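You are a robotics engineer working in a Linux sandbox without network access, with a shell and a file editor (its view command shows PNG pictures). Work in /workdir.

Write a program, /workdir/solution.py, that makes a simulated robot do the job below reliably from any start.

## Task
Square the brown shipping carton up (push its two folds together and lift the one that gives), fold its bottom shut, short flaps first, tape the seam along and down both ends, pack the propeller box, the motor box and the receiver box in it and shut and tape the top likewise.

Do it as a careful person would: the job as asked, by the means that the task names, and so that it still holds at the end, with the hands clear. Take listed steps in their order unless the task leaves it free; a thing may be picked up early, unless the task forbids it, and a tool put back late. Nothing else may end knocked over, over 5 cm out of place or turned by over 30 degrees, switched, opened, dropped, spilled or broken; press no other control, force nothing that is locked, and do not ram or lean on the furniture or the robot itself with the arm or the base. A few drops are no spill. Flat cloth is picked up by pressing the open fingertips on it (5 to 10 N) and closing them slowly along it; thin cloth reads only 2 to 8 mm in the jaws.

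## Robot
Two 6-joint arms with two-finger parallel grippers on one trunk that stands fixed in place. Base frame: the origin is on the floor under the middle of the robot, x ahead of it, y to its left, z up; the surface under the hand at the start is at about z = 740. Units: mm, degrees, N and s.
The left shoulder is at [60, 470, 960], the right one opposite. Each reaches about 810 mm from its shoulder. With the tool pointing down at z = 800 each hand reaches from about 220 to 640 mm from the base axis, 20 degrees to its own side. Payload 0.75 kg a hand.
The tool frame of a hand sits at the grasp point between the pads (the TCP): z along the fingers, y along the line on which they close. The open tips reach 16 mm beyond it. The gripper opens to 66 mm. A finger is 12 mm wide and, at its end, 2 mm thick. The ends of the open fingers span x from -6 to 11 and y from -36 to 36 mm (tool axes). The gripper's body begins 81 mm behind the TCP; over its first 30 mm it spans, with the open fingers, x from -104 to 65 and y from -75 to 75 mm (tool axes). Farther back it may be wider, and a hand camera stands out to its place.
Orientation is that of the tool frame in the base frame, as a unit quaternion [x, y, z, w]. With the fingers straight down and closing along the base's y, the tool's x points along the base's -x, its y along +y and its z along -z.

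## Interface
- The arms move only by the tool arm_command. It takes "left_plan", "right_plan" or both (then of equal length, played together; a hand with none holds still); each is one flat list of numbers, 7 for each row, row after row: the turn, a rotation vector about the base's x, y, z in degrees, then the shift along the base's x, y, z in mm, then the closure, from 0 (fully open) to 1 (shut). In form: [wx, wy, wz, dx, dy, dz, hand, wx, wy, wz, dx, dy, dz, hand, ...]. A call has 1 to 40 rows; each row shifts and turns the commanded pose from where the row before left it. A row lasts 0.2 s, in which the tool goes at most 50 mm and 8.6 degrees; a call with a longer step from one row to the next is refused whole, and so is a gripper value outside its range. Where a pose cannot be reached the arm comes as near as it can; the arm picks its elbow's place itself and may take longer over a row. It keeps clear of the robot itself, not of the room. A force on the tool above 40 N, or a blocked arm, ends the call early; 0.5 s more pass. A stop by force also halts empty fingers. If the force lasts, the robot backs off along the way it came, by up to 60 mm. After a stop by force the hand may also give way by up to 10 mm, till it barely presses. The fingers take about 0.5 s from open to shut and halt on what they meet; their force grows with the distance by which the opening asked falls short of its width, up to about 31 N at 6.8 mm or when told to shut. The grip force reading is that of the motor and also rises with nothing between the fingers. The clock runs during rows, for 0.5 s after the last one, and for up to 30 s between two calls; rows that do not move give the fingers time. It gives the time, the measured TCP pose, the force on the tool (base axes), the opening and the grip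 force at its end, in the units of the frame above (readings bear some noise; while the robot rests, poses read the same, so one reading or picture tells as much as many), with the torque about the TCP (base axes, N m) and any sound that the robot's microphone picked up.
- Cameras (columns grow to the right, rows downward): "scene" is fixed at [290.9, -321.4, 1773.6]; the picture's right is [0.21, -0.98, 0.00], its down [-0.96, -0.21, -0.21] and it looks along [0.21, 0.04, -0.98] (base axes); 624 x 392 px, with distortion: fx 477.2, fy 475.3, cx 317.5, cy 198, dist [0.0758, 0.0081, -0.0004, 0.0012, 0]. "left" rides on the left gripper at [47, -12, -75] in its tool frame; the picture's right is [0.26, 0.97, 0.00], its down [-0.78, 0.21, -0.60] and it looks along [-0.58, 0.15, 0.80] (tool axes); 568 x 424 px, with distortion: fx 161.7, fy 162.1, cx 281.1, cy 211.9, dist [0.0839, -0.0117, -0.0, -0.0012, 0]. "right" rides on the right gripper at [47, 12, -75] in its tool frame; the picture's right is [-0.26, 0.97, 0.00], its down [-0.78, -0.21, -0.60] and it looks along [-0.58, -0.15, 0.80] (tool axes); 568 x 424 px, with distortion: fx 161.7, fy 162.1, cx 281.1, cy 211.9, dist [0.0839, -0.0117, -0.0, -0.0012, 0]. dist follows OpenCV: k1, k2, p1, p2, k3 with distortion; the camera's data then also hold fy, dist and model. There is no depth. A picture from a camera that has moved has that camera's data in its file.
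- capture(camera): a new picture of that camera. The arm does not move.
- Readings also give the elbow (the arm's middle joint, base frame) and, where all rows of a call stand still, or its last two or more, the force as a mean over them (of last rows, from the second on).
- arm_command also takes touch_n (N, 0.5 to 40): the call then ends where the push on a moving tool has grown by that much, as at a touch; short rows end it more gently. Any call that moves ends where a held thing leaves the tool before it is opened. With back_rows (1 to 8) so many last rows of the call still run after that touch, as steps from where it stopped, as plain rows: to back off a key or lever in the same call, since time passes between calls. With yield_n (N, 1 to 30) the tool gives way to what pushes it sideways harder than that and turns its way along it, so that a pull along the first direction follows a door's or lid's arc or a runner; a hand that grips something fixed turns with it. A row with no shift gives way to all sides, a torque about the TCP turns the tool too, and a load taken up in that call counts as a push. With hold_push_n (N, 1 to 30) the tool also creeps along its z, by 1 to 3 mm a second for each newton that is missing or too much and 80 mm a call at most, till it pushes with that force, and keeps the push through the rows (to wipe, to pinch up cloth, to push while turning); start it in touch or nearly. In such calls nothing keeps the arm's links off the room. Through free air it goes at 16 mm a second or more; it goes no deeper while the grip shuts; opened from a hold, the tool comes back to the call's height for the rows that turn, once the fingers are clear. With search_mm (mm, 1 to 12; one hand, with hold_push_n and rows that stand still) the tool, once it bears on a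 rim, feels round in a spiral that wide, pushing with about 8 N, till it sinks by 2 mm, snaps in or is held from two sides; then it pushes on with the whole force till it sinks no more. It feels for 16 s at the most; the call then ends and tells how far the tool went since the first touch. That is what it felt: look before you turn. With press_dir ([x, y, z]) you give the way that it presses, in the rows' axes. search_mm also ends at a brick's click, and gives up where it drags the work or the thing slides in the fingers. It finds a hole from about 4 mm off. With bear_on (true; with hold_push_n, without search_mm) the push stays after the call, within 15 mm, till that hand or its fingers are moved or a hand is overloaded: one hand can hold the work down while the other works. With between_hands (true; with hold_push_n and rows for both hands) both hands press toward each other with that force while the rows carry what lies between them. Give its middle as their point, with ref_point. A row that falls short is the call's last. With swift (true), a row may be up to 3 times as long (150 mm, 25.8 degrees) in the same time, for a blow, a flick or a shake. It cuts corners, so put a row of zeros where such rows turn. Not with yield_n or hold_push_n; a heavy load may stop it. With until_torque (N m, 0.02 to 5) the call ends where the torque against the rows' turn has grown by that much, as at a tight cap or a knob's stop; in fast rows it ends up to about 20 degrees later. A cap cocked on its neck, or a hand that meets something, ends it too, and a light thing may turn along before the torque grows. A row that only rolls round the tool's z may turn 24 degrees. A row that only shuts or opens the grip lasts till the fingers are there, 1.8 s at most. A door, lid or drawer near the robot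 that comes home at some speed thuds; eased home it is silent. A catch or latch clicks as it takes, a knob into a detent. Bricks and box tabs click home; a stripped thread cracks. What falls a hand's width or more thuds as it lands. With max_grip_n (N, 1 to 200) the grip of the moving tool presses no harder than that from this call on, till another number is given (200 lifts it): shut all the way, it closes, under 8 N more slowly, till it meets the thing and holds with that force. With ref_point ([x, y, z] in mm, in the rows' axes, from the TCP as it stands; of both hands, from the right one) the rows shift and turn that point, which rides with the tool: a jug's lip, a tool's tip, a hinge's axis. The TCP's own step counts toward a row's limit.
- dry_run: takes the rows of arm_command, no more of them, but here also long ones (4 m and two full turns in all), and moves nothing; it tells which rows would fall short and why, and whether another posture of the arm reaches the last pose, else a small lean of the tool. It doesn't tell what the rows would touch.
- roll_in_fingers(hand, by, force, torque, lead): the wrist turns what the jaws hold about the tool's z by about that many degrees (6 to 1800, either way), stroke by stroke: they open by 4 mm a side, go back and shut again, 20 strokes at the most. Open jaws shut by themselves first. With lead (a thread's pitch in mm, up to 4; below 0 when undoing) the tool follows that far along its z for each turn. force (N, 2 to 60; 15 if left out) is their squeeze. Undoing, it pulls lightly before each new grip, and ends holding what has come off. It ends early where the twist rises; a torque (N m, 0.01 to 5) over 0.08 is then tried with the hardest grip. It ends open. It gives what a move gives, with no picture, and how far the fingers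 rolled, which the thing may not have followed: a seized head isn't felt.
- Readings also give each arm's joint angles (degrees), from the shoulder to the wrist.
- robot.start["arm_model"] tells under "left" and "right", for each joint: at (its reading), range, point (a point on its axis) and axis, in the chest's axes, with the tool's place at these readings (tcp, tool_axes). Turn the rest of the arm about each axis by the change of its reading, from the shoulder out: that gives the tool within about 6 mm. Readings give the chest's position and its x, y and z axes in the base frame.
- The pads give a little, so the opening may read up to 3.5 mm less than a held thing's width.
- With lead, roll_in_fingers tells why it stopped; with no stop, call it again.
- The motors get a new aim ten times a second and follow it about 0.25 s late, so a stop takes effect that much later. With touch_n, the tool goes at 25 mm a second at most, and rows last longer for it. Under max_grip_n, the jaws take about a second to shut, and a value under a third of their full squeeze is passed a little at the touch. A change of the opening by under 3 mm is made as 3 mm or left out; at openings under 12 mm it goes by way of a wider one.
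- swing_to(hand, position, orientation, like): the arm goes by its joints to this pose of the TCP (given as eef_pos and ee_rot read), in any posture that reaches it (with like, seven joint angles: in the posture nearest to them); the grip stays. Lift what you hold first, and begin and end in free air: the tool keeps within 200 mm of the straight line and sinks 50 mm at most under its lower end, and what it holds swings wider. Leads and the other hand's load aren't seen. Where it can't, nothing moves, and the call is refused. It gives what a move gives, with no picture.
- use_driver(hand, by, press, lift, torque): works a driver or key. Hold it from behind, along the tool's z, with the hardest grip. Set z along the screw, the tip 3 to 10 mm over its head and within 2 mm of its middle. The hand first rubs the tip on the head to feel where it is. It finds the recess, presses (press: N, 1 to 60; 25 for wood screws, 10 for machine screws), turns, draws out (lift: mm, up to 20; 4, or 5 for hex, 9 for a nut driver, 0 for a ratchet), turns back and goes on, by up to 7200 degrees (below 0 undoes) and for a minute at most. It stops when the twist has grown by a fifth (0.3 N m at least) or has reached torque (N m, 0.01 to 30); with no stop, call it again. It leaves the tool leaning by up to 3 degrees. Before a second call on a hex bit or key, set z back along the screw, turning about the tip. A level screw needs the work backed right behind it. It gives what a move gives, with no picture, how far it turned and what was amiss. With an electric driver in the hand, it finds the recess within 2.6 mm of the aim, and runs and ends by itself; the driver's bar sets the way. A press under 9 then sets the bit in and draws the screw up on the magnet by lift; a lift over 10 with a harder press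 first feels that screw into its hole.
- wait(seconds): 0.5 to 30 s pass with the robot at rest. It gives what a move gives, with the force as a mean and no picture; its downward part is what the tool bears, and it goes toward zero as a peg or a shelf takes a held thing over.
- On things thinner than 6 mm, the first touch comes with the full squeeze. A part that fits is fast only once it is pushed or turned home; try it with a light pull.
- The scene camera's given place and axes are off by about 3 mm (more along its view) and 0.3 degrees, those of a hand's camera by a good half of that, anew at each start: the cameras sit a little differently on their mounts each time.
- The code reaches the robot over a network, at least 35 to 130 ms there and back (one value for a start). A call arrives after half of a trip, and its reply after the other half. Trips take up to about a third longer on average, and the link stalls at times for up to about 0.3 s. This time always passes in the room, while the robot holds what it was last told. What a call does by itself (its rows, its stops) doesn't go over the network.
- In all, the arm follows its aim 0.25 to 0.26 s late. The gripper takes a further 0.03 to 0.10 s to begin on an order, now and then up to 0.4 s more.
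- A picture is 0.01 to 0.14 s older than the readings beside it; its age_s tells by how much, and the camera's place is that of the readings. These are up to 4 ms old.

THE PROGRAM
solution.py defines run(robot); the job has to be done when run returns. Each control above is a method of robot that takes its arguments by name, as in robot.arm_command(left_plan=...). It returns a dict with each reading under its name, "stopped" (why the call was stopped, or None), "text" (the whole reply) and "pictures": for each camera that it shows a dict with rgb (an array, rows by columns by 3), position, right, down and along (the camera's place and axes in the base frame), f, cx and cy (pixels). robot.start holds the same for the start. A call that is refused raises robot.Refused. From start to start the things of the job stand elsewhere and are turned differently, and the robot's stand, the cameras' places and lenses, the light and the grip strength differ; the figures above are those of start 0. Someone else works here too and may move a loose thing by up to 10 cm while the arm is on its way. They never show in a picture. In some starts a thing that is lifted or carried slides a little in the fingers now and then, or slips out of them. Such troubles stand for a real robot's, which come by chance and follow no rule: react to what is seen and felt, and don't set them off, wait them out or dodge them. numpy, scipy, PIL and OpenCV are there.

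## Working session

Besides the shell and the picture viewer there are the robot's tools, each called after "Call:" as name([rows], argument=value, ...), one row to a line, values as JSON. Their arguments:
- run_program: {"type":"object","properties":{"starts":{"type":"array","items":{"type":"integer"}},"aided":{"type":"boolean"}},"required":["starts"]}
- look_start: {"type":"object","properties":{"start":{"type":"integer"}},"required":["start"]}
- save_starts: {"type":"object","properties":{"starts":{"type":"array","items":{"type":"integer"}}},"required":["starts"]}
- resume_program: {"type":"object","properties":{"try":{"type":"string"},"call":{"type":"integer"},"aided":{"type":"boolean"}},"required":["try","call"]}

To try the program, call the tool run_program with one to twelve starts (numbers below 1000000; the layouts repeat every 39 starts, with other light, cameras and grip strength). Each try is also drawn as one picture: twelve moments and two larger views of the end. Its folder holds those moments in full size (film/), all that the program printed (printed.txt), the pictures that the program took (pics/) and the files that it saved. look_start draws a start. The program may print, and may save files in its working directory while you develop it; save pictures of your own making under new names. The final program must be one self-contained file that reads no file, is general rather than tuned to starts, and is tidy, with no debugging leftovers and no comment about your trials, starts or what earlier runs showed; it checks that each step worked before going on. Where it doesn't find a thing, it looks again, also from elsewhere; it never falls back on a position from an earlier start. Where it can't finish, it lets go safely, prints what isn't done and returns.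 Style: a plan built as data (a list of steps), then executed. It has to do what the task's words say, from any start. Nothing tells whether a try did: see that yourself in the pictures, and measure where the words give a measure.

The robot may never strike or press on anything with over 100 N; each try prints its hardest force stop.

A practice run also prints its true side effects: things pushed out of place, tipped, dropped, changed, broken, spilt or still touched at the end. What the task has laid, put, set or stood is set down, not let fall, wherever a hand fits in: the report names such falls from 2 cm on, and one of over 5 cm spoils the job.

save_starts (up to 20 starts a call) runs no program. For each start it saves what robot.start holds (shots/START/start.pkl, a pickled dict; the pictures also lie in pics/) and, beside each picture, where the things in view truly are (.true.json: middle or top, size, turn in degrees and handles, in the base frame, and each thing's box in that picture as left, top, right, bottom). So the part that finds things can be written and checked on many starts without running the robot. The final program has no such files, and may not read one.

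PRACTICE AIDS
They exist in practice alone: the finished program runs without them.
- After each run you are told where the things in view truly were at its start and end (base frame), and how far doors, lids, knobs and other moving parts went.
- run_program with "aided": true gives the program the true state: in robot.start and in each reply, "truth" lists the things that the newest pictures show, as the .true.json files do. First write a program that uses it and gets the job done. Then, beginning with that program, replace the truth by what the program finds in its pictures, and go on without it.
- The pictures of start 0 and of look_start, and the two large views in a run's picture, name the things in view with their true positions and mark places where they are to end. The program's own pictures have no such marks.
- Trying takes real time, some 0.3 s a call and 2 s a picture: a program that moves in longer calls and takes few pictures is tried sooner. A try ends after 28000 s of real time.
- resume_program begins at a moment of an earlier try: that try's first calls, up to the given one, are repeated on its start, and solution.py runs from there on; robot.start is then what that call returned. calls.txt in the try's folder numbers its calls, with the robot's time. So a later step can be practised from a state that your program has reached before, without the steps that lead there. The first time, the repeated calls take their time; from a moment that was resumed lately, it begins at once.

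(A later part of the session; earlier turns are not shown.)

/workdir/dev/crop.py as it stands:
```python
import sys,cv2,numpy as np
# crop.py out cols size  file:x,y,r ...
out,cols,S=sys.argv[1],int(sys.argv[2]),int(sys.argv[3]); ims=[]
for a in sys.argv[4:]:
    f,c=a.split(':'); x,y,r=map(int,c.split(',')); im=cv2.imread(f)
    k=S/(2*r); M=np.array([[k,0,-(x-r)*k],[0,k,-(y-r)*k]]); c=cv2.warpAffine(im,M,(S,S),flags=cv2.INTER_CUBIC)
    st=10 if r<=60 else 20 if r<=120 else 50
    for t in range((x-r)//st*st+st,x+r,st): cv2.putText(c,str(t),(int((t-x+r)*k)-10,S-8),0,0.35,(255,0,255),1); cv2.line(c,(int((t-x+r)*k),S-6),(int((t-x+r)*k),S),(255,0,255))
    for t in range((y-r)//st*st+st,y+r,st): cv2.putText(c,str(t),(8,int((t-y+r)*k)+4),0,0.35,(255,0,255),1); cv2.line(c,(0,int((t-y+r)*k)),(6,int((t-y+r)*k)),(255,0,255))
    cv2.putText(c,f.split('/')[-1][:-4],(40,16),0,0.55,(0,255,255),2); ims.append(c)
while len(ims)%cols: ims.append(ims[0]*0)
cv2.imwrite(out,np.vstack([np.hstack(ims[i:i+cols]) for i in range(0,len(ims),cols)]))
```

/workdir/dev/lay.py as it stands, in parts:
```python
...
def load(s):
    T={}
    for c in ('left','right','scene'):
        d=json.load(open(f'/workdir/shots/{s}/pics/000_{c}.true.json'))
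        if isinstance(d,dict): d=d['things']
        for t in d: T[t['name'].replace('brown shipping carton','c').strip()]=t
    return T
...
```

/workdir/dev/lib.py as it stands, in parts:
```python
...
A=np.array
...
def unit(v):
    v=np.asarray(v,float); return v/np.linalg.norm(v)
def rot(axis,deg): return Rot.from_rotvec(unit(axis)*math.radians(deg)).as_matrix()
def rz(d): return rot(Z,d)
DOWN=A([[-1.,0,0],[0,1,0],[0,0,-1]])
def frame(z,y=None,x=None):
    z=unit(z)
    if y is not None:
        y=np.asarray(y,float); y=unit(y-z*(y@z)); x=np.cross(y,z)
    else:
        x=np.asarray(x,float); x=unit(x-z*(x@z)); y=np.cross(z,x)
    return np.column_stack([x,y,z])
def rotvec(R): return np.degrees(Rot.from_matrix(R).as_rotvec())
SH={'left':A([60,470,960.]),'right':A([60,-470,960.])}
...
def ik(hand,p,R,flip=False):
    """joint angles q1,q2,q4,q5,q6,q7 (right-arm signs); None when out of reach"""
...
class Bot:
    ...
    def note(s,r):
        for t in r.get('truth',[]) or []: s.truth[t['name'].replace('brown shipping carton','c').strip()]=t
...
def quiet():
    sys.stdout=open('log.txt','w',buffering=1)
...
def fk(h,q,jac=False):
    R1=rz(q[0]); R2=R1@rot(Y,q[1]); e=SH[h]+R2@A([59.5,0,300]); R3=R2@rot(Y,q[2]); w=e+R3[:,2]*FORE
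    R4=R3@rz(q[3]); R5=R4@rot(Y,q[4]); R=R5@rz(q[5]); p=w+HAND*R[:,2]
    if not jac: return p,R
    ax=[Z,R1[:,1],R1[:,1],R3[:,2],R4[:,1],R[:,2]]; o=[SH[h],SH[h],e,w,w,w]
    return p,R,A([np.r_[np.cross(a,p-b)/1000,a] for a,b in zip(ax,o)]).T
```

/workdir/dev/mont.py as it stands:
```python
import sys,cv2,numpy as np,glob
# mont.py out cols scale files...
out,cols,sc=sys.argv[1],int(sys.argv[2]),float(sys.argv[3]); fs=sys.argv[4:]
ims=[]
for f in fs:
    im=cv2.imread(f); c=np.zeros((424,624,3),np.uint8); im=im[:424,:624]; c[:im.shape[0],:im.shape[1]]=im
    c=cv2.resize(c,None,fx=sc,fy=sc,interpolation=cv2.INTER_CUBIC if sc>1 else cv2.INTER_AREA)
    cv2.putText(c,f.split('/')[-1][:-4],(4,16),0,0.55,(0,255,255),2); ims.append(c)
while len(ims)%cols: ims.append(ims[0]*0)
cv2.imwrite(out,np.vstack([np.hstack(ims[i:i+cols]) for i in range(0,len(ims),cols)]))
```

View /workdir/v/a.png

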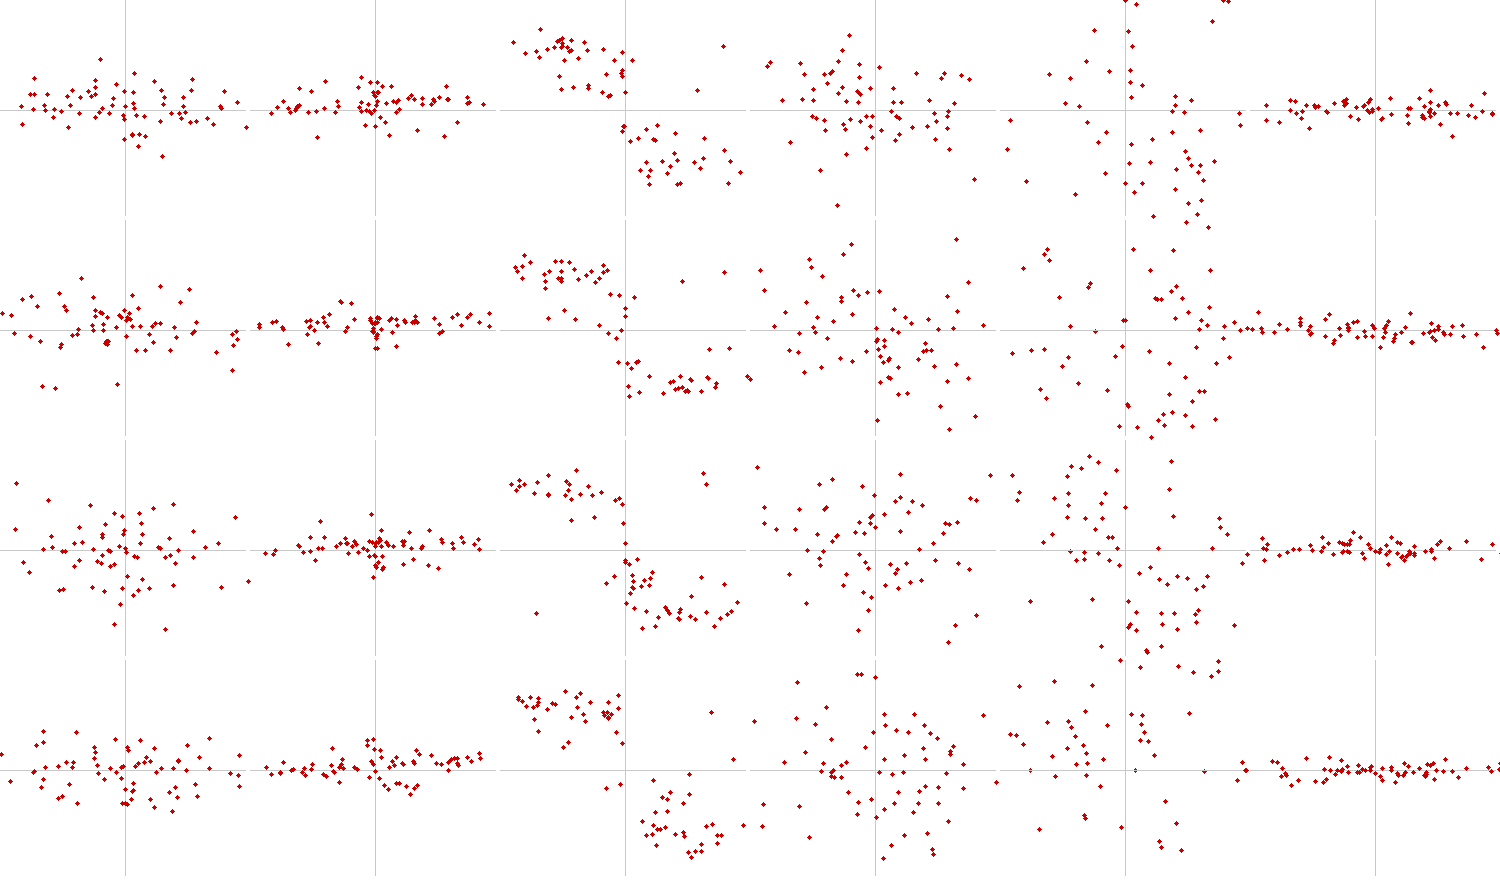

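```bash
cd /workdir; cat > dev/mo.py <<'EOF'
import sys; sys.path.insert(0,'/workdir/dev')
from lib import *
DB=A([.12,.58,.47,.22,.25,.18]); SAG=A([0,.7,.5,0,0,0])
LIM=A([[-175,175],[-104,70],[2,178],[-175,175],[-105,126],[-175,175.]])
def wrap(a): return (a+180)%360-180
def ikn(h,p,R,near):
    qs=[ik(h,A(p,float),R,f) for f in (False,True)]
    if qs[0] is None: return None
    return min(qs,key=lambda q:abs(wrap(q-near)[3:]).sum())
class Arm:
    def __init__(s,h,r):
        s.h=h; s.read(r); s.bias=SAG.copy(); s.side=np.zeros(6); s.cmd=fk(h,s.q-SAG); s.goal=(s.p,s.R); s.qg=s.q.copy(); s.grip=0.
    def read(s,r):
        h=s.h; s.p=A(r[h+'_eef_pos'],float); s.R=Rot.from_quat(r[h+'_ee_rot']).as_matrix()
        j=A(r[h+'_joint angles'])[[0,1,3,4,5,6]]*([-1,1,1,-1,1,-1] if h=='left' else 1)
        q=ikn(h,s.p,s.R,j); s.q=j if q is None else q
        s.w=r[h+'_width']; s.F=A(r[h+'_wrist_force']); s.T=A(r[h+'_ft_torque']); s.g=r[h+'_finger_force']
    def row(s,p,R):
        q=ikn(s.h,p,R,s.qg)
        if q is None or (q<LIM[:,0]).any() or (q>LIM[:,1]).any() or abs(q-s.qg).max()>60: raise ValueError(f'{s.h} cannot reach {p} {q} from {s.qg}')
        s.side=np.clip(s.side+wrap(q-s.qg)/.08,-1,1); s.qg=q; s.goal=(p,R)
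        c=fk(s.h,q-s.bias+DB*s.side); r=list(rotvec(c[1]@s.cmd[1].T))+list(c[0]-s.cmd[0])+[s.grip]; s.cmd=c
        return r
    def learn(s):
        e=wrap(s.q-s.qg); s.bias=s.bias+np.where(e*s.side<0,e,e*.6)*(abs(s.side)>.9)
        if abs(s.q[4])<15: s.bias[[3,5]]=0
        s.goal=(s.p,s.R); s.qg=s.q.copy()
class Mo(Bot):
    def __init__(s,robot,state=None):
        s.robot=robot; s.r=robot.start; s.truth={}; s.note(s.r); s.a={h:Arm(h,s.r) for h in SH}; s.want={h:s.a[h].goal for h in SH}; s.n=0
        if state: s.a,s.want=pickle.load(open(state,'rb'))
    def save(s,name='state'): pickle.dump((s.a,s.want),open(f'{name}.pkl','wb'))
    def p(s,h): return s.want[h][0].copy()
    def R(s,h): return s.want[h][1].copy()
    def err(s,h): return s.a[h].p-s.want[h][0]
    def show(s,tag='',hs=SH):
        out=f"[{s.r['time_s']:.1f}] {tag} {(s.r['stopped'] or '')[:70]} {[(k[:22],v) for k,v in s.r.items() if 'reach' in k or 'short' in k or 'sound' in k or 'heard' in k] or ''}"
        for h in hs:
            a=s.a[h]; out+=f"{'' if len(hs)==1 else chr(10)+'   '} {h[0]} p{a.p} e{s.err(h)} er{rotvec(a.R@s.want[h][1].T)} F{a.F} T{np.round(a.T*100).astype(int)} w{a.w} g{a.g}"
        print(out)
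    def move(s,left=None,right=None,v=30.,w=6.5,hold=0,tag='',free='',**kw):
        plans={h:(p if isinstance(p,list) else [p]) for h,p in (('left',left),('right',right)) if p is not None}
        rows={h:[] for h in plans}
        for i in range(max(len(p) for p in plans.values())):
            seg={}; k=1
            for h,pl in plans.items():
                a=s.a[h]; wp=tuple(pl[min(i,len(pl)-1)])+(None,None); p0,R0=a.goal
                p=s.p(h) if wp[0] is None else A(wp[0],float); R=s.R(h) if wp[1] is None else wp[1]; s.want[h]=(p,R)
                if wp[2] is not None: a.grip=wp[2]
                rv=rotvec(R@R0.T); seg[h]=(p0,R0,p-p0,rv)
                k=max(k,math.ceil(np.linalg.norm(p-p0)/v-1e-6),math.ceil(np.linalg.norm(rv)/w-1e-6))
            for h,(p0,R0,d,rv) in seg.items():
                for t in np.arange(1,k+1)/k: rows[h].append(s.a[h].row(p0+t*d,Rot.from_rotvec(np.radians(rv*t)).as_matrix()@R0))
        for h in plans: rows[h]+=[[0]*6+[s.a[h].grip]]*hold
        for i in range(0,len(rows[h]),40):
            s.r=s.robot.arm_command(**{h+'_plan':[float(x) for r in rows[h][i:i+40] for x in r] for h in plans},**kw); s.note(s.r)
            if s.r['stopped']: break
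        for h in SH: s.a[h].read(s.r)
        if tag is not None or s.r['stopped']: s.show(tag,plans)
        for h in plans:
            a=s.a[h]
            if s.r['stopped']: a.cmd=a.goal=s.want[h]=(a.p,a.R); a.qg=a.q.copy(); a.side[:]=0
            elif h[0] in free: a.learn()
        return s.r
    def go(s,left=None,right=None,tol=1.2,n=3,tag='',**kw):
        hs=[h for h,p in (('left',left),('right',right)) if p is not None]
        s.move(left,right,free='lr',tag=None,**kw)
        for i in range(n):
            bad=[h for h in hs if np.linalg.norm(s.err(h))>tol]
            if not bad: break
            s.move(**{h:(None,) for h in bad},v=3,free='lr',tag=None)
        if tag is not None: s.show(f'{tag} ({i})',hs)
    def by(s,h,d,**kw): return s.move(**{h:(s.p(h)+d,)},**kw)
    def grip(s,h,g,hold=3,**kw):
        a=s.a[h]; a.grip=g; s.r=s.robot.arm_command(**{h+'_plan':([0.]*6+[float(g)])*hold},**kw); s.note(s.r); a.read(s.r); s.show('grip',[h])
EOF
cat > solution.py <<'EOF'
import sys; sys.path.insert(0,'/workdir/dev')
from mo import *
def run(robot):
    quiet(); b=Mo(robot); rng=np.random.default_rng(int(robot.start['left_eef_pos'][0]*10))
    for i in range(12):
        tg={}
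        for h,sg in (('left',1),('right',-1)):
            while True:
                p=A([rng.uniform(300,460),sg*rng.uniform(150,520),rng.uniform(920,1030)])
                R=rot([*rng.normal(size=2),0],rng.uniform(0,35))@rz(rng.uniform(-60,60))@DOWN
                q=ik(h,p,R)
                if q is not None and q[1]<50 and 35<q[2]<140 and 35<q[4]<110 and abs(q[3])<120 and abs(q[5])<140: break
            tg[h]=(p,R)
        b.move(**tg,free='lr',tag=None); E={h:[b.err(h)] for h in SH}
        for k in range(3):
            b.move((None,),(None,),v=3,free='lr',tag=None)
            for h in SH: E[h].append(b.err(h))
        d=unit(rng.normal(size=3))*30
        b.move(*[(b.p(h)+d,) for h in SH],v=6,free='lr',tag=None)
        for h in SH: print(h[0],*E[h],'| slow',b.err(h),b.a[h].bias)
EOF
```

```text
(no output)
```

Call:
run_program(starts=[25])

```text
start 25: the program ran to its end; ended at 82 s after 60 calls; force stops 0; side effects: none; picture: runs/021_start25/film.png
truly, at the start (base frame, mm): brown shipping carton middle [496.0, -22.0, 742.0], turned -94.0 degrees; propeller box middle [405.0, 236.0, 757.0], turned -135.0 degrees; brown shipping carton inside top [452.0, -19.0, 828.0], turned -94.0 degrees; motor box middle [308.0, 76.0, 760.0], turned -116.0 degrees; receiver box middle [609.0, 184.0, 755.0], turned -19.0 degrees; brown shipping carton left bottom flap middle [409.0, 19.0, 749.0], turned to 0.0 degrees (shut 90.0, open 0.0); brown shipping carton front bottom flap middle [402.0, -16.0, 742.0], turned to 0.0 degrees (shut 90.0, open 0.0); brown shipping carton left wall middle [498.0, 13.0, 749.0], turned to 2.0 degrees (shut 90.0, open 0.0); brown shipping carton back bottom flap middle [391.0, -185.0, 752.0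], turned to 0.0 degrees (shut 90.0, open 0.0); brown shipping carton back wall middle [485.0, -192.0, 752.0], turned to 178.0 degrees (shut 90.0, open 0.0); brown shipping carton left top flap middle [588.0, 7.0, 749.0], turned to 0.0 degrees (shut 90.0, open 0.0); brown shipping carton front top flap middle [590.0, -29.0, 742.0], turned to 0.0 degrees (shut 90.0, open 0.0)
truly, at the end (base frame, mm): brown shipping carton middle [496.0, -22.0, 742.0], turned -94.0 degrees; propeller box middle [405.0, 236.0, 757.0], turned -135.0 degrees; brown shipping carton inside top [452.0, -19.0, 828.0], turned -94.0 degrees; motor box middle [308.0, 76.0, 760.0], turned -116.0 degrees; receiver box middle [609.0, 184.0, 755.0], turned -19.0 degrees; brown shipping carton back bottom flap middle [391.0, -185.0, 752.0], turned to 0.0 degrees (shut 90.0, open 0.0); brown shipping carton back wall middle [485.0, -192.0, 752.0], turned to 178.0 degrees (shut 90.0, open 0.0); brown shipping carton left bottom flap middle [409.0, 19.0, 749.0], turned to 0.0 degrees (shut 90.0, open 0.0); brown shipping carton front bottom flap middle [402.0, -16.0, 742.0], turned to 0.0 degrees (shut 90.0, open 0.0); brown shipping carton left wall middle [498.0, 13.0, 749.0], turned to 2.0 degrees (shut 90.0, open 0.0); brown shipping carton back top flap middle [578.0, -198.0, 752.0], turned to 0.0 degrees (shut 90.0, open 0.0); brown shipping carton left top flap middle [588.0, 7.0, 749.0], turned to 0.0 degrees (shut 90.0, open 0.0); brown shipping carton front top flap middle [590.0, -29.0, 742.0], turned to 0.0 degrees (shut 90.0, open 0.0); red tape gun middle [499.0, -507.0, 769.0], turned -9.0 degrees; leaflet middle [750.0, -143.0, 873.0], turned -94.0 degrees
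truly, parts that move: brown shipping carton left bottom flap turns from 90 (shut) to 0 (open) degrees: 0 at the start, 0 to 0 on the way, 0 at the end; brown shipping carton front bottom flap turns from 90 (shut) to 0 (open) degrees: 0 at the start, 0 to 0 on the way, 0 at the end; brown shipping carton left wall turns from 90 (shut) to 0 (open) degrees: 2 at the start, 2 to 2 on the way, 2 at the end; brown shipping carton back bottom flap turns from 90 (shut) to 0 (open) degrees: 0 at the start, 0 to 0 on the way, 0 at the end; brown shipping carton back wall turns from 90 (shut) to 0 (open) degrees: 178 at the start, 178 to 178 on the way, 178 at the end; brown shipping carton left top flap turns from 90 (shut) to 0 (open) degrees: 0 at the start, 0 to 0 on the way, 0 at the end; brown shipping carton front top flap turns from 90 (shut) to 0 (open) degrees: 0 at the start, 0 to 0 on the way, 0 at the end; brown shipping carton back top flap turns from 90 (shut) to 0 (open) degrees: 0 at the start, 0 to 0 on the way, 0 at the end
```

```bash
cd /workdir; dev/L
```

```text
/workdir/runs/021_start25
l [-0.2 -2.   1.5] [-0.6  0.6 -1. ] [-0.9  0.8  0.1] [ 0.7 -0.1 -0.3] | slow [-0.3  1.2  0.3] [ 0.2  0.4  0.7 -0.1 -0.3 -0.2]
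r [-0.3 -1.9 -1.1] [ 0.  -0.6  0.4] [ 0.5 -0.5  0.9] [ 0.8 -0.1  1.4] | slow [-0.5  2.1  2.3] [-0.1  0.2  0.5  0.1  0.1 -0. ]
l [ 1.1 -1.1 -1.1] [ 0.7 -0.9 -0.1] [-0.1 -0.4 -0.5] [0.3 1.2 0.6] | slow [-1.2  0.6  0.3] [-0.3  0.7  0.6  0.2 -0.1 -0.5]
r [-0.2 -0.5 -6. ] [1.3 1.1 2.1] [-1.  -0.4 -4.5] [0.2 0.2 0.4] | slow [0.1 0.4 4.6] [ 0.   0.8  0.5 -0.2 -0.1  0. ]
l [-0.7 -0.4 -1.4] [ 0.5 -0.   2. ] [-0.2  1.6 -1.1] [-0.1  0.2 -1.3] | slow [0.8 0.5 1.8] [ 0.1  0.7  0.4 -0.1  0.1 -0.3]
r [-0.9 -0.6  0. ] [0.5 0.2 2.4] [-1.8 -0.7 -1.4] [-0.1  0.2 -1.1] | slow [0.3 0.3 0.6] [-0.1  0.6  0.7  0.  -0.   0.2]
l [ 1.  -1.7 -2.5] [-0.5 -1.3 -1.4] [ 0.4 -0.2 -0.1] [0.1 0.8 0.7] | slow [-0.9  1.5  0.6] [-0.2  0.9  0.4  0.1 -0.3 -0.3]
r [0.  2.3 1. ] [-0.4 -0.5 -0.7] [-0.3 -0.7 -1.2] [ 0.5 -0.5 -1.3] | slow [-0.1  0.6  0.9] [-0.   0.5  0.8  0.2 -0.4  0.2]
l [-1.5  1.1 -0.5] [-0.6  1.2 -0.8] [-0.7 -0.6  0.4] [-0.5 -1.3  0.6] | slow [ 0.3 -0.1  1.6] [-0.1  0.5  0.6  0.3 -0.2 -0.3]
r [ 1.2 -2.4 -0.3] [-0.8  1.1 -2.6] [-0.  -0.5 -2.1] [ 0.4 -1.4 -0.9] | slow [0.6 0.2 2. ] [-0.1  1.3  0.3 -0.1  0.1 -0.2]
l [ 0.1 -1.8 -2. ] [-0.1  0.  -0.5] [0.7 0.8 0.5] [-0.   0.6 -0.2] | slow [ 0.5  0.6 -0.5] [-0.1  1.   0.6  0.1 -0.3  0.1]
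r [ 0.3 -1.   1.1] [ 0.1  0.1 -0.4] [ 0.7 -0.5  2.2] [-0.9 -0.6 -0.9] | slow [0.7 1.7 1. ] [-0.2  1.1  0.2  0.   0.2 -0.3]
l [-0.5 -0.1 -0. ] [ 0.1 -0.5 -1.2] [-0.   0.8 -0.8] [-0.4 -0.3  1.5] | slow [ 0.1  0.5 -0.2] [ 0.   1.   0.6 -0.  -0.3  0. ]
r [-1.5 -0.7  0.1] [ 0.4 -0.2  1.1] [0.2 0.1 0.4] [-0.3  0.2 -0.6] | slow [-0.8 -0.8  0.2] [-0.3  0.5  0.6  0.   0.  -0. ]
l [-0.2 -0.4 -0.2] [ 0.  -0.2  0.2] [-0.4 -0.3  0.2] [-0.4 -0.1  0.3] | slow [0.5 0.6 0.7] [-0.1  0.9  0.6 -0.  -0.3 -0.2]
r [ 0.6  0.8 -1.7] [ 0.4  0.1 -0.8] [ 0.3 -1.6 -2.2] [0.3 0.  0.6] | slow [-1.4  1.3  4.2] [-0.1  0.9  0.2 -0.   0.1 -0. ]
l [ 0.5  0.9 -0.6] [-0.6  0.2 -1. ] [0.1 1.3 1.3] [-0.3 -0.7 -0.8] | slow [ 0.7 -0.6  0.4] [ 0.1  1.1  0.3 -0.1 -0.  -0.1]
r [-0.5 -0.8  1. ] [-0.8 -0.3 -1.1] [-0.6 -0.3 -0.1] [ 0.9  0.1 -0.1] | slow [-1.7 -0.3  0.3] [-0.1  0.5  0.3 -0.2  0.2 -0. ]
l [-1.4 -0.2 -0.1] [0.4 0.3 0.8] [ 0.3 -1.5  0.5] [ 0.4 -0.1 -0.3] | slow [-0.1  2.1  0.7] [ 0.3  0.9  0.5 -0.  -0.2  0.2]
r [-0.9  1.9 -2.4] [ 1.3 -0.2 -0.2] [ 0.6  1.  -0.2] [-0.5  0.1 -3.2] | slow [-0.2 -0.8 -0.2] [0.  1.2 0.3 0.  0.1 0. ]
l [-0.6 -1.4  1.2] [-0.5 -0.1 -1.8] [0.6 0.3 1.5] [ 0.8  0.9 -0. ] | slow [0.4 0.9 0.8] [ 0.2  0.8  0.5  0.1 -0.2  0.1]
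r [-1.5 -0.6 -0.1] [ 0.3 -0.6  2.8] [ 0.4 -0.1  0.5] [ 0.2  0.2 -0.2] | slow [1.  0.4 0.4] [ 0.   0.8  0.2  0.2  0.1 -0.1]
l [-0.8 -0.3 -1.8] [-0.1 -1.1  0.4] [-0.6  1.3 -0.4] [-0.  -1.3  1.3] | slow [-0.7  1.6 -0. ] [ 0.1  1.   0.3  0.1 -0.2  0.1]
r [ 0.7 -0.9  0.4] [ 0.5  0.1 -0.1] [-0.4  0.3  0.3] [-0.3  0.3  0.4] | slow [-0.1 -1.  -0.2] [-0.1  0.6  0.4 -0.1  0.1  0.2]
```

```bash
cd /workdir
sed -i 's/s.bias=s.bias+np.where(e\*s.side<0,e,e\*.6)\*(abs(s.side)>.9)/s.bias=s.bias+.5*e*(abs(s.side)>.9)/; s/tol=1.2,n=3/tol=2,n=3/' dev/mo.py
cat >> dev/mo.py <<'EOF'
ROLLER=A([141.5,-50.5,0]); GRIP=A([-45,-17,0.])
def gunpose(roller,t,psi):
    k,s=cs(psi); gx=-(k*t+s*Z); gy=-s*t+k*Z; G=np.column_stack([gx,gy,np.cross(gx,gy)])
    return roller+G@(GRIP-ROLLER),G@DOWN
def line(h,wps,q=None,n=8):
    out=[]
    for (p0,R0),(p1,R1) in zip(wps,wps[1:]):
        rv=rotvec(R1@R0.T)
        for t in np.linspace(0,1,n+1):
            p=p0+t*(p1-p0); R=Rot.from_rotvec(np.radians(rv*t)).as_matrix()@R0
            q=ik(h,p,R) if q is None else ikn(h,p,R,q); out.append(q)
            if q is None: return out
    return out
EOF
cat > /tmp/t.py <<'EOF'
import sys; sys.path.insert(0,'/workdir/dev')
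from mo import *
G=rz(-9); p0=A([499,-507,769])+G@GRIP; R0=G@DOWN
for az in (135,160,180,200):
    t=rz(az)@X; print(az)
    wps=[(p0,R0),(p0+Z*150,R0),gunpose(A([500,-200,850.]),t,45),gunpose(A([500,-200,765.]),t,45),gunpose(A([400,-150,765.]),t,100)]
    for q in line('right',wps,n=4)[4:]: print('  ',None if q is None else np.round(q).astype(int),end='')
    print()
EOF
python3 /tmp/t.py | fold -w 160
```

```text
135
   [ -7  12 102   0  66   2]   [ -7  12 102   0  66   2]   [ -4   7 108  27  64   9]   [  2   2 120  59  53   9]   [ 18   2 132 111  41 -12]   [ 43  11 131 177 
 52 -43]   [ 43  11 131 177  52 -43]   [ 43  15 131 177  56 -43]   [ 43  19 131 177  60 -44]   [ 43  23 131 177  64 -44]   [ 43  27 131 178  68 -44]   [ 43  27 
131 178  68 -44]   [ 39  26 133 174  68 -29]   [ 36  24 134 170  68 -14]   [ 32  22 135 166  68   1]   [ 28  21 136 162  68  17]
160
   [ -7  12 102   0  66   2]   [ -7  12 102   0  66   2]   [ -6  10 104  24  71   6]   [ -2   7 113  51  69   7]   [  6   6 124  84  64   0]   [ 24  11 132 127 
 65 -16]   [ 24  11 132 127  65 -16]   [ 24  14 133 129  68 -20]   [ 24  18 133 130  71 -23]   [ 24  23 133 131  73 -27]   [ 24  27 132 132  76 -30]   [ 24  27 
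132 132  76 -30]   [ 22  27 130 130  74 -13]   [ 21  27 127 128  73   3]   [ 19  27 124 126  72  20]   [ 18  28 120 124  71  36]
180
   [ -7  12 102   0  66   2]   [ -7  12 102   0  66   2]   [ -6  12 100  22  77   3]   [ -4  12 105  44  81   5]   [  1  13 114  69  81   3]   [ 12  16 122  99 
 82  -4]   [ 12  16 122  99  82  -4]   [ 12  20 123 100  83  -8]   [ 12  23 123 100  83 -12]   [ 12  27 123 100  84 -15]   [ 12  31 123 101  85 -19]   [ 12  31 
123 101  85 -19]   [ 13  32 118 102  83  -1]   [ 14  33 113 102  82  16]   [ 16  34 108 102  81  33]   [ 17  36 103 103  79  50]
200
   [ -7  12 102   0  66   2]   [ -7  12 102   0  66   2]   [-6 15 96 19 82  1]   [-5 19 96 38 92  3]   [ -1  22 100  59  97   4]   [  6  26 106  81 100   3]   [
  6  26 106  81 100   3]   [  6  29 106  80 100   0]   [  6  31 106  80  99  -4]   [  6  34 106  79  99  -6]   [  6  38 106  79  98  -9]   [  6  38 106  79  98 
 -9]   [ 10  39 101  82  97   8]   [13 41 95 85 95 26]   [16 43 89 87 93 44]   [18 46 82 89 91 62]
```

```bash
cd /workdir; cat > solution.py <<'EOF'
import sys; sys.path.insert(0,'/workdir/dev')
from mo import *
def run(robot):
    quiet(); b=Mo(robot); b.gun=True
    G=rz(-9); p0=A([499,-507,769])+G@GRIP; R0=G@DOWN; t=-X
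    RL=frame([0,-.42,-.9],y=[1,0,0])
    b.go(left=(A([480,-10,830]),RL,0),right=(p0+Z*110,R0,.2))
    b.go(right=(p0,),v=12); b.tr('right')
    b.grip('right',1,5); b.tr('right')
    b.by('right',Z*60,v=10); b.tr('right')
    b.move(right=[(p0+Z*150,),gunpose(A([550,-170,850.]),t,45)],v=20,w=5); b.tr('right','left','scene')
    b.move(left=(A([480,-10,775]),)); b.move(left=(A([480,-10,756]),),v=3)
    b.move(right=gunpose(A([550,-170,800.]),t,45),v=10); b.tr('left','right'); b.save()
EOF
```

```text
(no output)
```

Call:
run_program(starts=[25], aided=true)

```text
start 25: the program ran to its end; ended at 25 s after 20 calls; force stops 0; side effects: spares gun is still touched; picture: runs/022_start25/film.png
truly, at the start (base frame, mm): brown shipping carton middle [496.0, -22.0, 742.0], turned -94.0 degrees; propeller box middle [405.0, 236.0, 757.0], turned -135.0 degrees; brown shipping carton inside top [452.0, -19.0, 828.0], turned -94.0 degrees; motor box middle [308.0, 76.0, 760.0], turned -116.0 degrees; receiver box middle [609.0, 184.0, 755.0], turned -19.0 degrees; brown shipping carton left bottom flap middle [409.0, 19.0, 749.0], turned to 0.0 degrees (shut 90.0, open 0.0); brown shipping carton front bottom flap middle [402.0, -16.0, 742.0], turned to 0.0 degrees (shut 90.0, open 0.0); brown shipping carton left wall middle [498.0, 13.0, 749.0], turned to 2.0 degrees (shut 90.0, open 0.0); brown shipping carton back bottom flap middle [391.0, -185.0, 752.0], turned to 0.0 degrees (shut 90.0, open 0.0); brown shipping carton back wall middle [485.0, -192.0, 752.0], turned to 178.0 degrees (shut 90.0, open 0.0); brown shipping carton left top flap middle [588.0, 7.0, 749.0], turned to 0.0 degrees (shut 90.0, open 0.0); brown shipping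 carton front top flap middle [590.0, -29.0, 742.0], turned to 0.0 degrees (shut 90.0, open 0.0)
truly, at the end (base frame, mm): propeller box middle [405.0, 236.0, 757.0], turned -135.0 degrees; brown shipping carton inside top [452.0, -19.0, 828.0], turned -94.0 degrees; motor box middle [308.0, 76.0, 760.0], turned -116.0 degrees; receiver box middle [609.0, 184.0, 755.0], turned -19.0 degrees; brown shipping carton left wall middle [498.0, 13.0, 749.0], turned to 2.0 degrees (shut 90.0, open 0.0); red tape gun middle [480.0, -138.0, 932.0], turned 43.0 degrees; brown shipping carton left bottom flap middle [409.0, 19.0, 749.0], turned to 0.0 degrees (shut 90.0, open 0.0); brown shipping carton front bottom flap middle [402.0, -16.0, 742.0], turned to 0.0 degrees (shut 90.0, open 0.0); brown shipping carton left top flap middle [588.0, 7.0, 749.0], turned to 0.0 degrees (shut 90.0, open 0.0); brown shipping carton front top flap middle [590.0, -29.0, 742.0], turned to 0.0 degrees (shut 90.0, open 0.0); brown shipping carton back wall middle [485.0, -192.0, 752.0], turned to 178.0 degrees (shut 90.0, open 0.0); brown shipping carton back bottom flap middle [391.0, -185.0, 752.0], turned to 0.0 degrees (shut 90.0, open 0.0); brown shipping carton back top flap middle [578.0, -198.0, 752.0], turned to 0.0 degrees (shut 90.0, open 0.0); leaflet middle [750.0, -143.0, 873.0], turned -94.0 degrees
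truly, parts that move: brown shipping carton left bottom flap turns from 90 (shut) to 0 (open) degrees: 0 at the start, 0 to 0 on the way, 0 at the end; brown shipping carton front bottom flap turns from 90 (shut) to 0 (open) degrees: 0 at the start, 0 to 0 on the way, 0 at the end; brown shipping carton left wall turns from 90 (shut) to 0 (open) degrees: 2 at the start, 2 to 2 on the way, 2 at the end; brown shipping carton back bottom flap turns from 90 (shut) to 0 (open) degrees: 0 at the start, 0 to 0 on the way, 0 at the end; brown shipping carton back wall turns from 90 (shut) to 0 (open) degrees: 178 at the start, 178 to 178 on the way, 178 at the end; brown shipping carton left top flap turns from 90 (shut) to 0 (open) degrees: 0 at the start, 0 to 0 on the way, 0 at the end; brown shipping carton front top flap turns from 90 (shut) to 0 (open) degrees: 0 at the start, 0 to 0 on the way, 0 at the end; brown shipping carton back top flap turns from 90 (shut) to 0 (open) degrees: 0 at the start, 0 to 0 on the way, 0 at the end
```

```bash
cd /workdir; dev/L; d=$(ls -d runs/*|tail -1); python3 dev/mont.py v/a.png 3 .8 $(ls $d/pics/*.png | grep -v /000 |tail -7|sed 2d); tail -1 $d/calls.txt
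```

```text
/workdir/runs/022_start25
[7.7]  (2)  
    l p[479.8  -9.3 825.7] e[-0.2  0.7 -4.3] er[0.3 0.2 0.4] F[ 13.6 -14.   -3.8] T[ 7  8 -3] w65.9 g0.0
    r p[ 452.6 -516.9  879.6] e[ 0.7 -0.1  0.6] er[-0.2  0.  -0.1] F[-5.2  0.6  1.2] T[6 0 0] w53.0 g0.1
[11.0]  (1)   r p[ 451.3 -517.8  767.7] e[-0.6 -1.  -1.3] er[-0.2  0.  -0.1] F[ 4.4  0.3 -1.9] T[-3 22  5] w53.0 g0.1
    truth [496.0, -22.0, 742.0] -94.0 0 BBF=0.0 fBF=0.0 LBF=0.0 BTF=0.0 fTF=0.0 LTF=0.0 BW=178.0 LW=2.0
    gun [499.0, -507.0, 769.0] -9.0 0 [[404.0, -510.0, 769.0]]
[12.8] grip   r p[ 450.6 -518.6  767.6] e[-1.3 -1.8 -1.4] er[-0.1  0.  -0.5] F[ 0.4  0.5 -0.3] T[-11 -27  -2] w22.6 g22.9
    truth [496.0, -22.0, 742.0] -94.0 0 BBF=0.0 fBF=0.0 LBF=0.0 BTF=0.0 fTF=0.0 LTF=0.0 RTF=-0.0 BW=178.0 LW=2.0
    gun [498.0, -508.0, 769.0] -8.0 0 [[403.0, -511.0, 769.0]]
[14.9]    r p[ 449.1 -515.3  823.1] e[-2.8  1.5 -5.9] er[-0.   1.2 -0.3] F[ 1.5 -0.8 -9.7] T[-16  -2   1] w21.8 g22.8
    truth [496.0, -22.0, 742.0] -94.0 0 BBF=0.0 fBF=0.0 LBF=0.0 BTF=0.0 fTF=0.0 LTF=0.0 RTF=-0.0 BW=178.0 LW=2.0 RW=2.0
    gun [497.0, -500.0, 809.0] -3.0 17 [[406.0, -512.0, 837.0]]
[20.6]    r p[ 438.7 -168.3  998.9] e[-3.1  1.7 -6.7] er[-0.9  2.2  0.6] F[0.7 0.2 0.5] T[-49  26  -6] w21.8 g22.9
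    truth [496.0, -22.0, 742.0] -94.0 0 BBF=0.0 fBF=0.0 LBF=0.0 BTF=0.0 fTF=0.0 LTF=0.0 BW=178.0 LW=2.0
    gun [478.0, -132.0, 982.0] 50.0 114 [[415.0, -193.0, 1019.0]]
[21.8]    l p[482.   -9.4 782.7] e[2.  0.6 7.7] er[-0.3 -0.6  0.1] F[ 0.8 -0.3  3.1] T[18  9 -8] w65.9 g0.1
[23.7]    l p[483.9 -11.9 764.8] e[ 3.9 -1.9  8.8] er[-0.6 -0.8 -0.2] F[-6.6  7.2  3.8] T[ 15  14 -11] w65.9 g0.1
[25.3]    r p[ 438.9 -168.7  949.9] e[-2.9  1.3 -5.7] er[-0.9  2.4  0.6] F[ 1.   0.4 -0.4] T[-47  28   3] w21.8 g23.0
    truth BBF=0.0 fBF=0.0 LBF=0.0 BTF=0.0 fTF=0.0 LTF=0.0 BW=178.0 LW=2.0
    gun [480.0, -138.0, 932.0] 43.0 111 [[413.0, -190.0, 973.0]]
20 25.4 s capture
```

View /workdir/v/a.png

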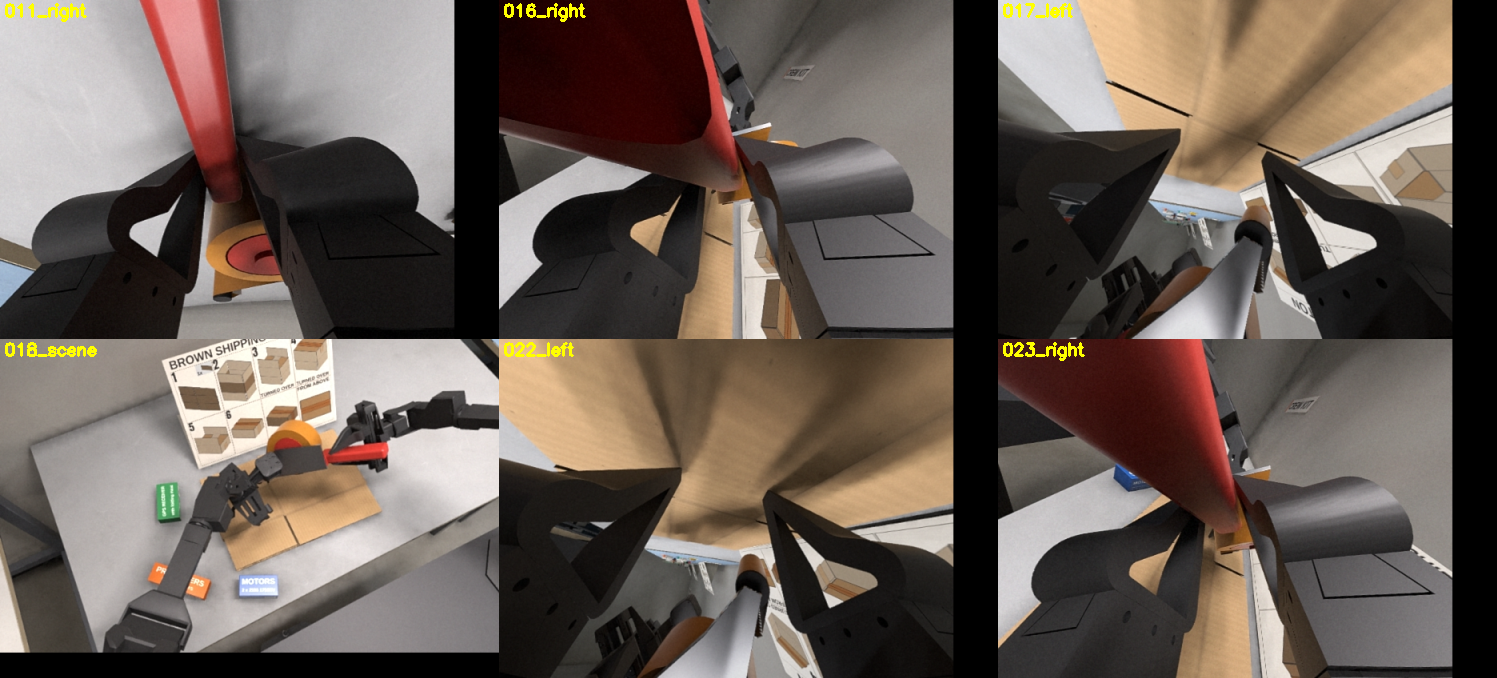

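```bash
cd /workdir; d=runs/022_start25/pics; python3 dev/crop.py v/a.png 3 500 $d/017_left.png:310,320,90 $d/022_left.png:310,330,90 $d/023_right.png:300,230,70 $d/011_right.png:310,310,90 $d/018_scene.png:380,140,80 runs/022_start25/pics/000_scene.png:510,110,70; ls runs/022_start25/film
```

```text
00_0s.png
01_0s.png
02_5s.png
03_5s.png
04_11s.png
05_11s.png
06_21s.png
07_21s.png
08_21s.png
09_21s.png
10_25s.png
11_25s.png
```

View /workdir/v/a.png

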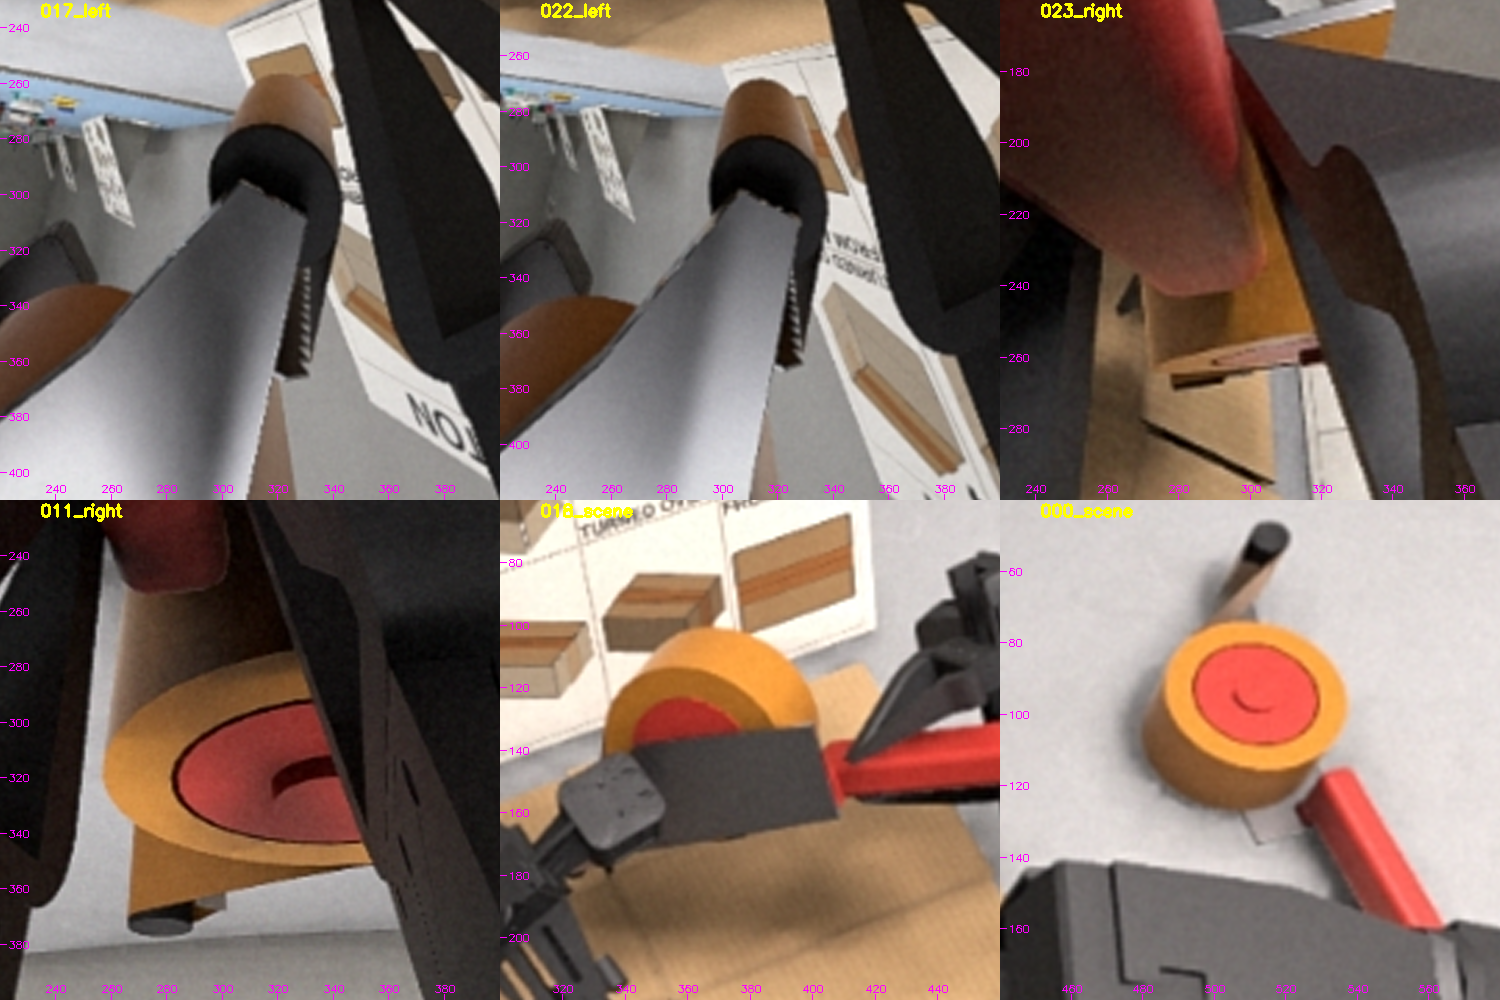

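View /workdir/runs/022_start25/film.png

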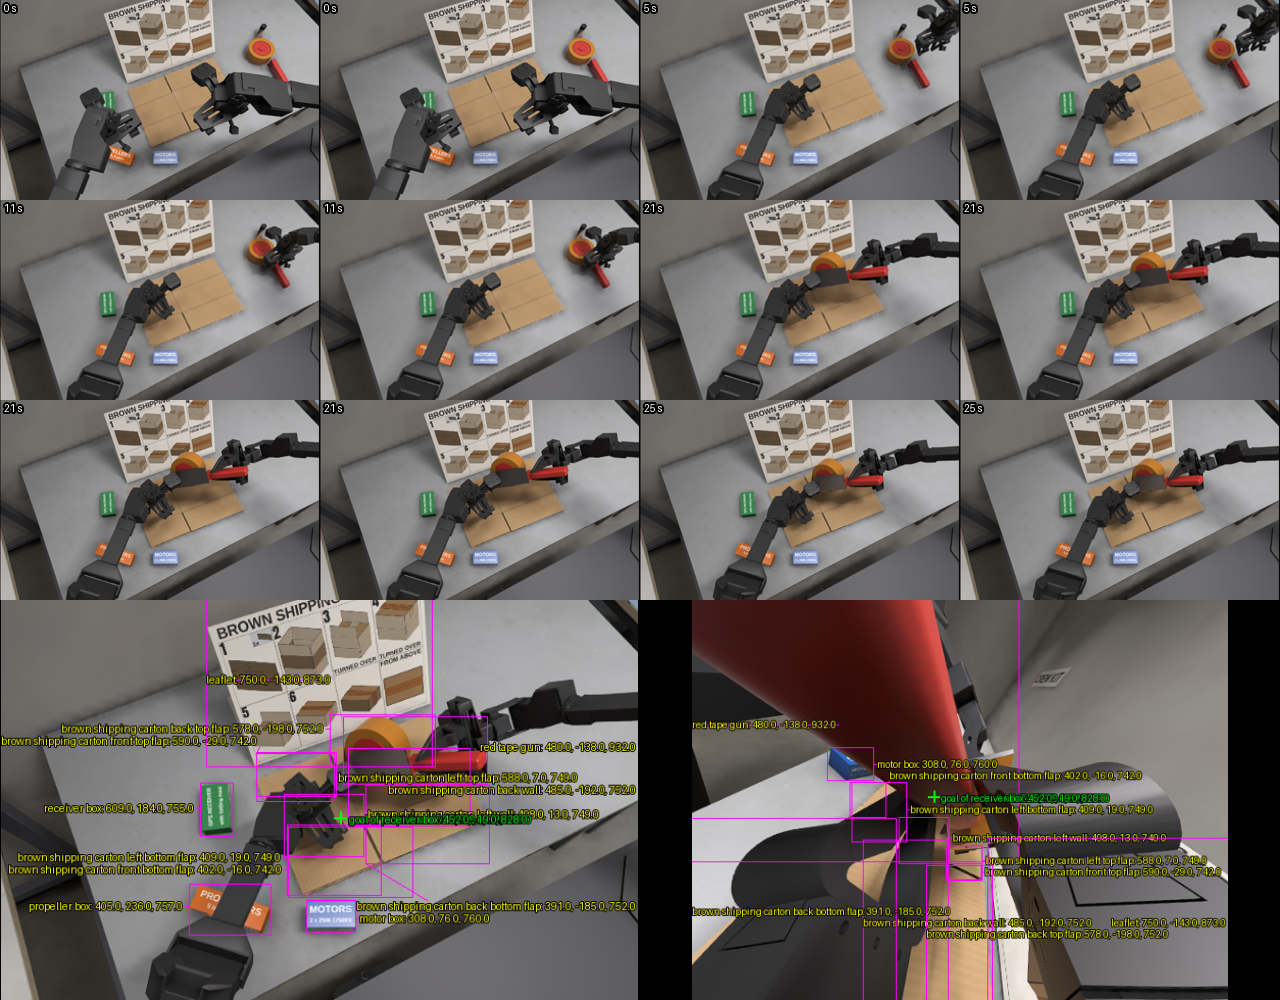

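```bash
cd /workdir
cat >> dev/mo.py <<'EOF'
def guntool(i):
    k,s=cs(i); return frame([k,0,-s],y=Y)
def gunpose(roller,t,psi,T=None,grip=GRIP):
    k,s=cs(psi); gx=-(k*t+s*Z); gy=-s*t+k*Z; G=np.column_stack([gx,gy,np.cross(gx,gy)])
    return roller+G@(grip-ROLLER),G@(guntool(57) if T is None else T)
def guntruth(g,guess):
    from scipy.optimize import least_squares
    c=A(g['centre']); hd=A(g['handles'][0])
    def f(x):
        G=Rot.from_rotvec(x).as_matrix()@guess
        return np.r_[c+G@[-93.5,-17,0]-hd,(math.degrees(math.acos(np.clip(G[2,2],-1,1)))-g['tilt'])*1.6,x*3]
    G=Rot.from_rotvec(least_squares(f,np.zeros(3)+.01).x).as_matrix()@guess
    return c,G
def gunrep(b,T=None):
    g=b.truth.get('red tape gun')
    if not g: return
    a=b.a['right']; T=guntool(57) if T is None else T; c,G=guntruth(g,a.R@T.T)
    print('    roller',c+G@ROLLER,'axis',np.round(G[:,2]*100),'psi %.0f'%math.degrees(math.atan2(-G[2,0],G[2,1])),'tcp in gun',G.T@(a.p-c),'slip',rotvec(G.T@a.R@T.T))
EOF
cat > solution.py <<'EOF'
import sys; sys.path.insert(0,'/workdir/dev')
from mo import *
def run(robot):
    quiet(); b=Mo(robot)
    G=rz(-9); p0=A([499,-507,769])+G@GRIP; R0=G@guntool(59); t=-X
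    RL=frame([0,-.5,-.85],y=[1,0,0])
    b.go(left=(A([470,10,830]),RL,0),right=(p0+Z*110-X*20,R0,.2))
    b.go(right=(p0,),v=12); b.tr('right'); gunrep(b)
    b.grip('right',1,5); b.tr('right'); gunrep(b)
    b.by('right',Z*60,v=10); b.tr('right'); gunrep(b)
    b.move(right=[(p0+Z*150,),gunpose(A([560,-170,850.]),t,45)],v=20,w=5); b.tr('right'); gunrep(b)
    b.move(left=(A([470,10,775]),)); b.move(left=(A([470,10,752]),),v=3)
    b.go(right=gunpose(A([560,-170,790.]),t,45),v=10); b.tr('left','right'); gunrep(b); b.save()
    for z in (770,760,750):
        b.move(right=gunpose(A([560,-170,z]),t,45),v=3); b.tr('left'); gunrep(b)
    for x in (540,510,470):
        b.move(right=gunpose(A([x,-170,750]),t,45),v=5); b.tr('left','scene'); gunrep(b)
    b.move(right=gunpose(A([440,-170,800]),t,45),v=5); b.tr('left','scene'); gunrep(b); b.save('s2')
EOF
```

```text
(no output)
```

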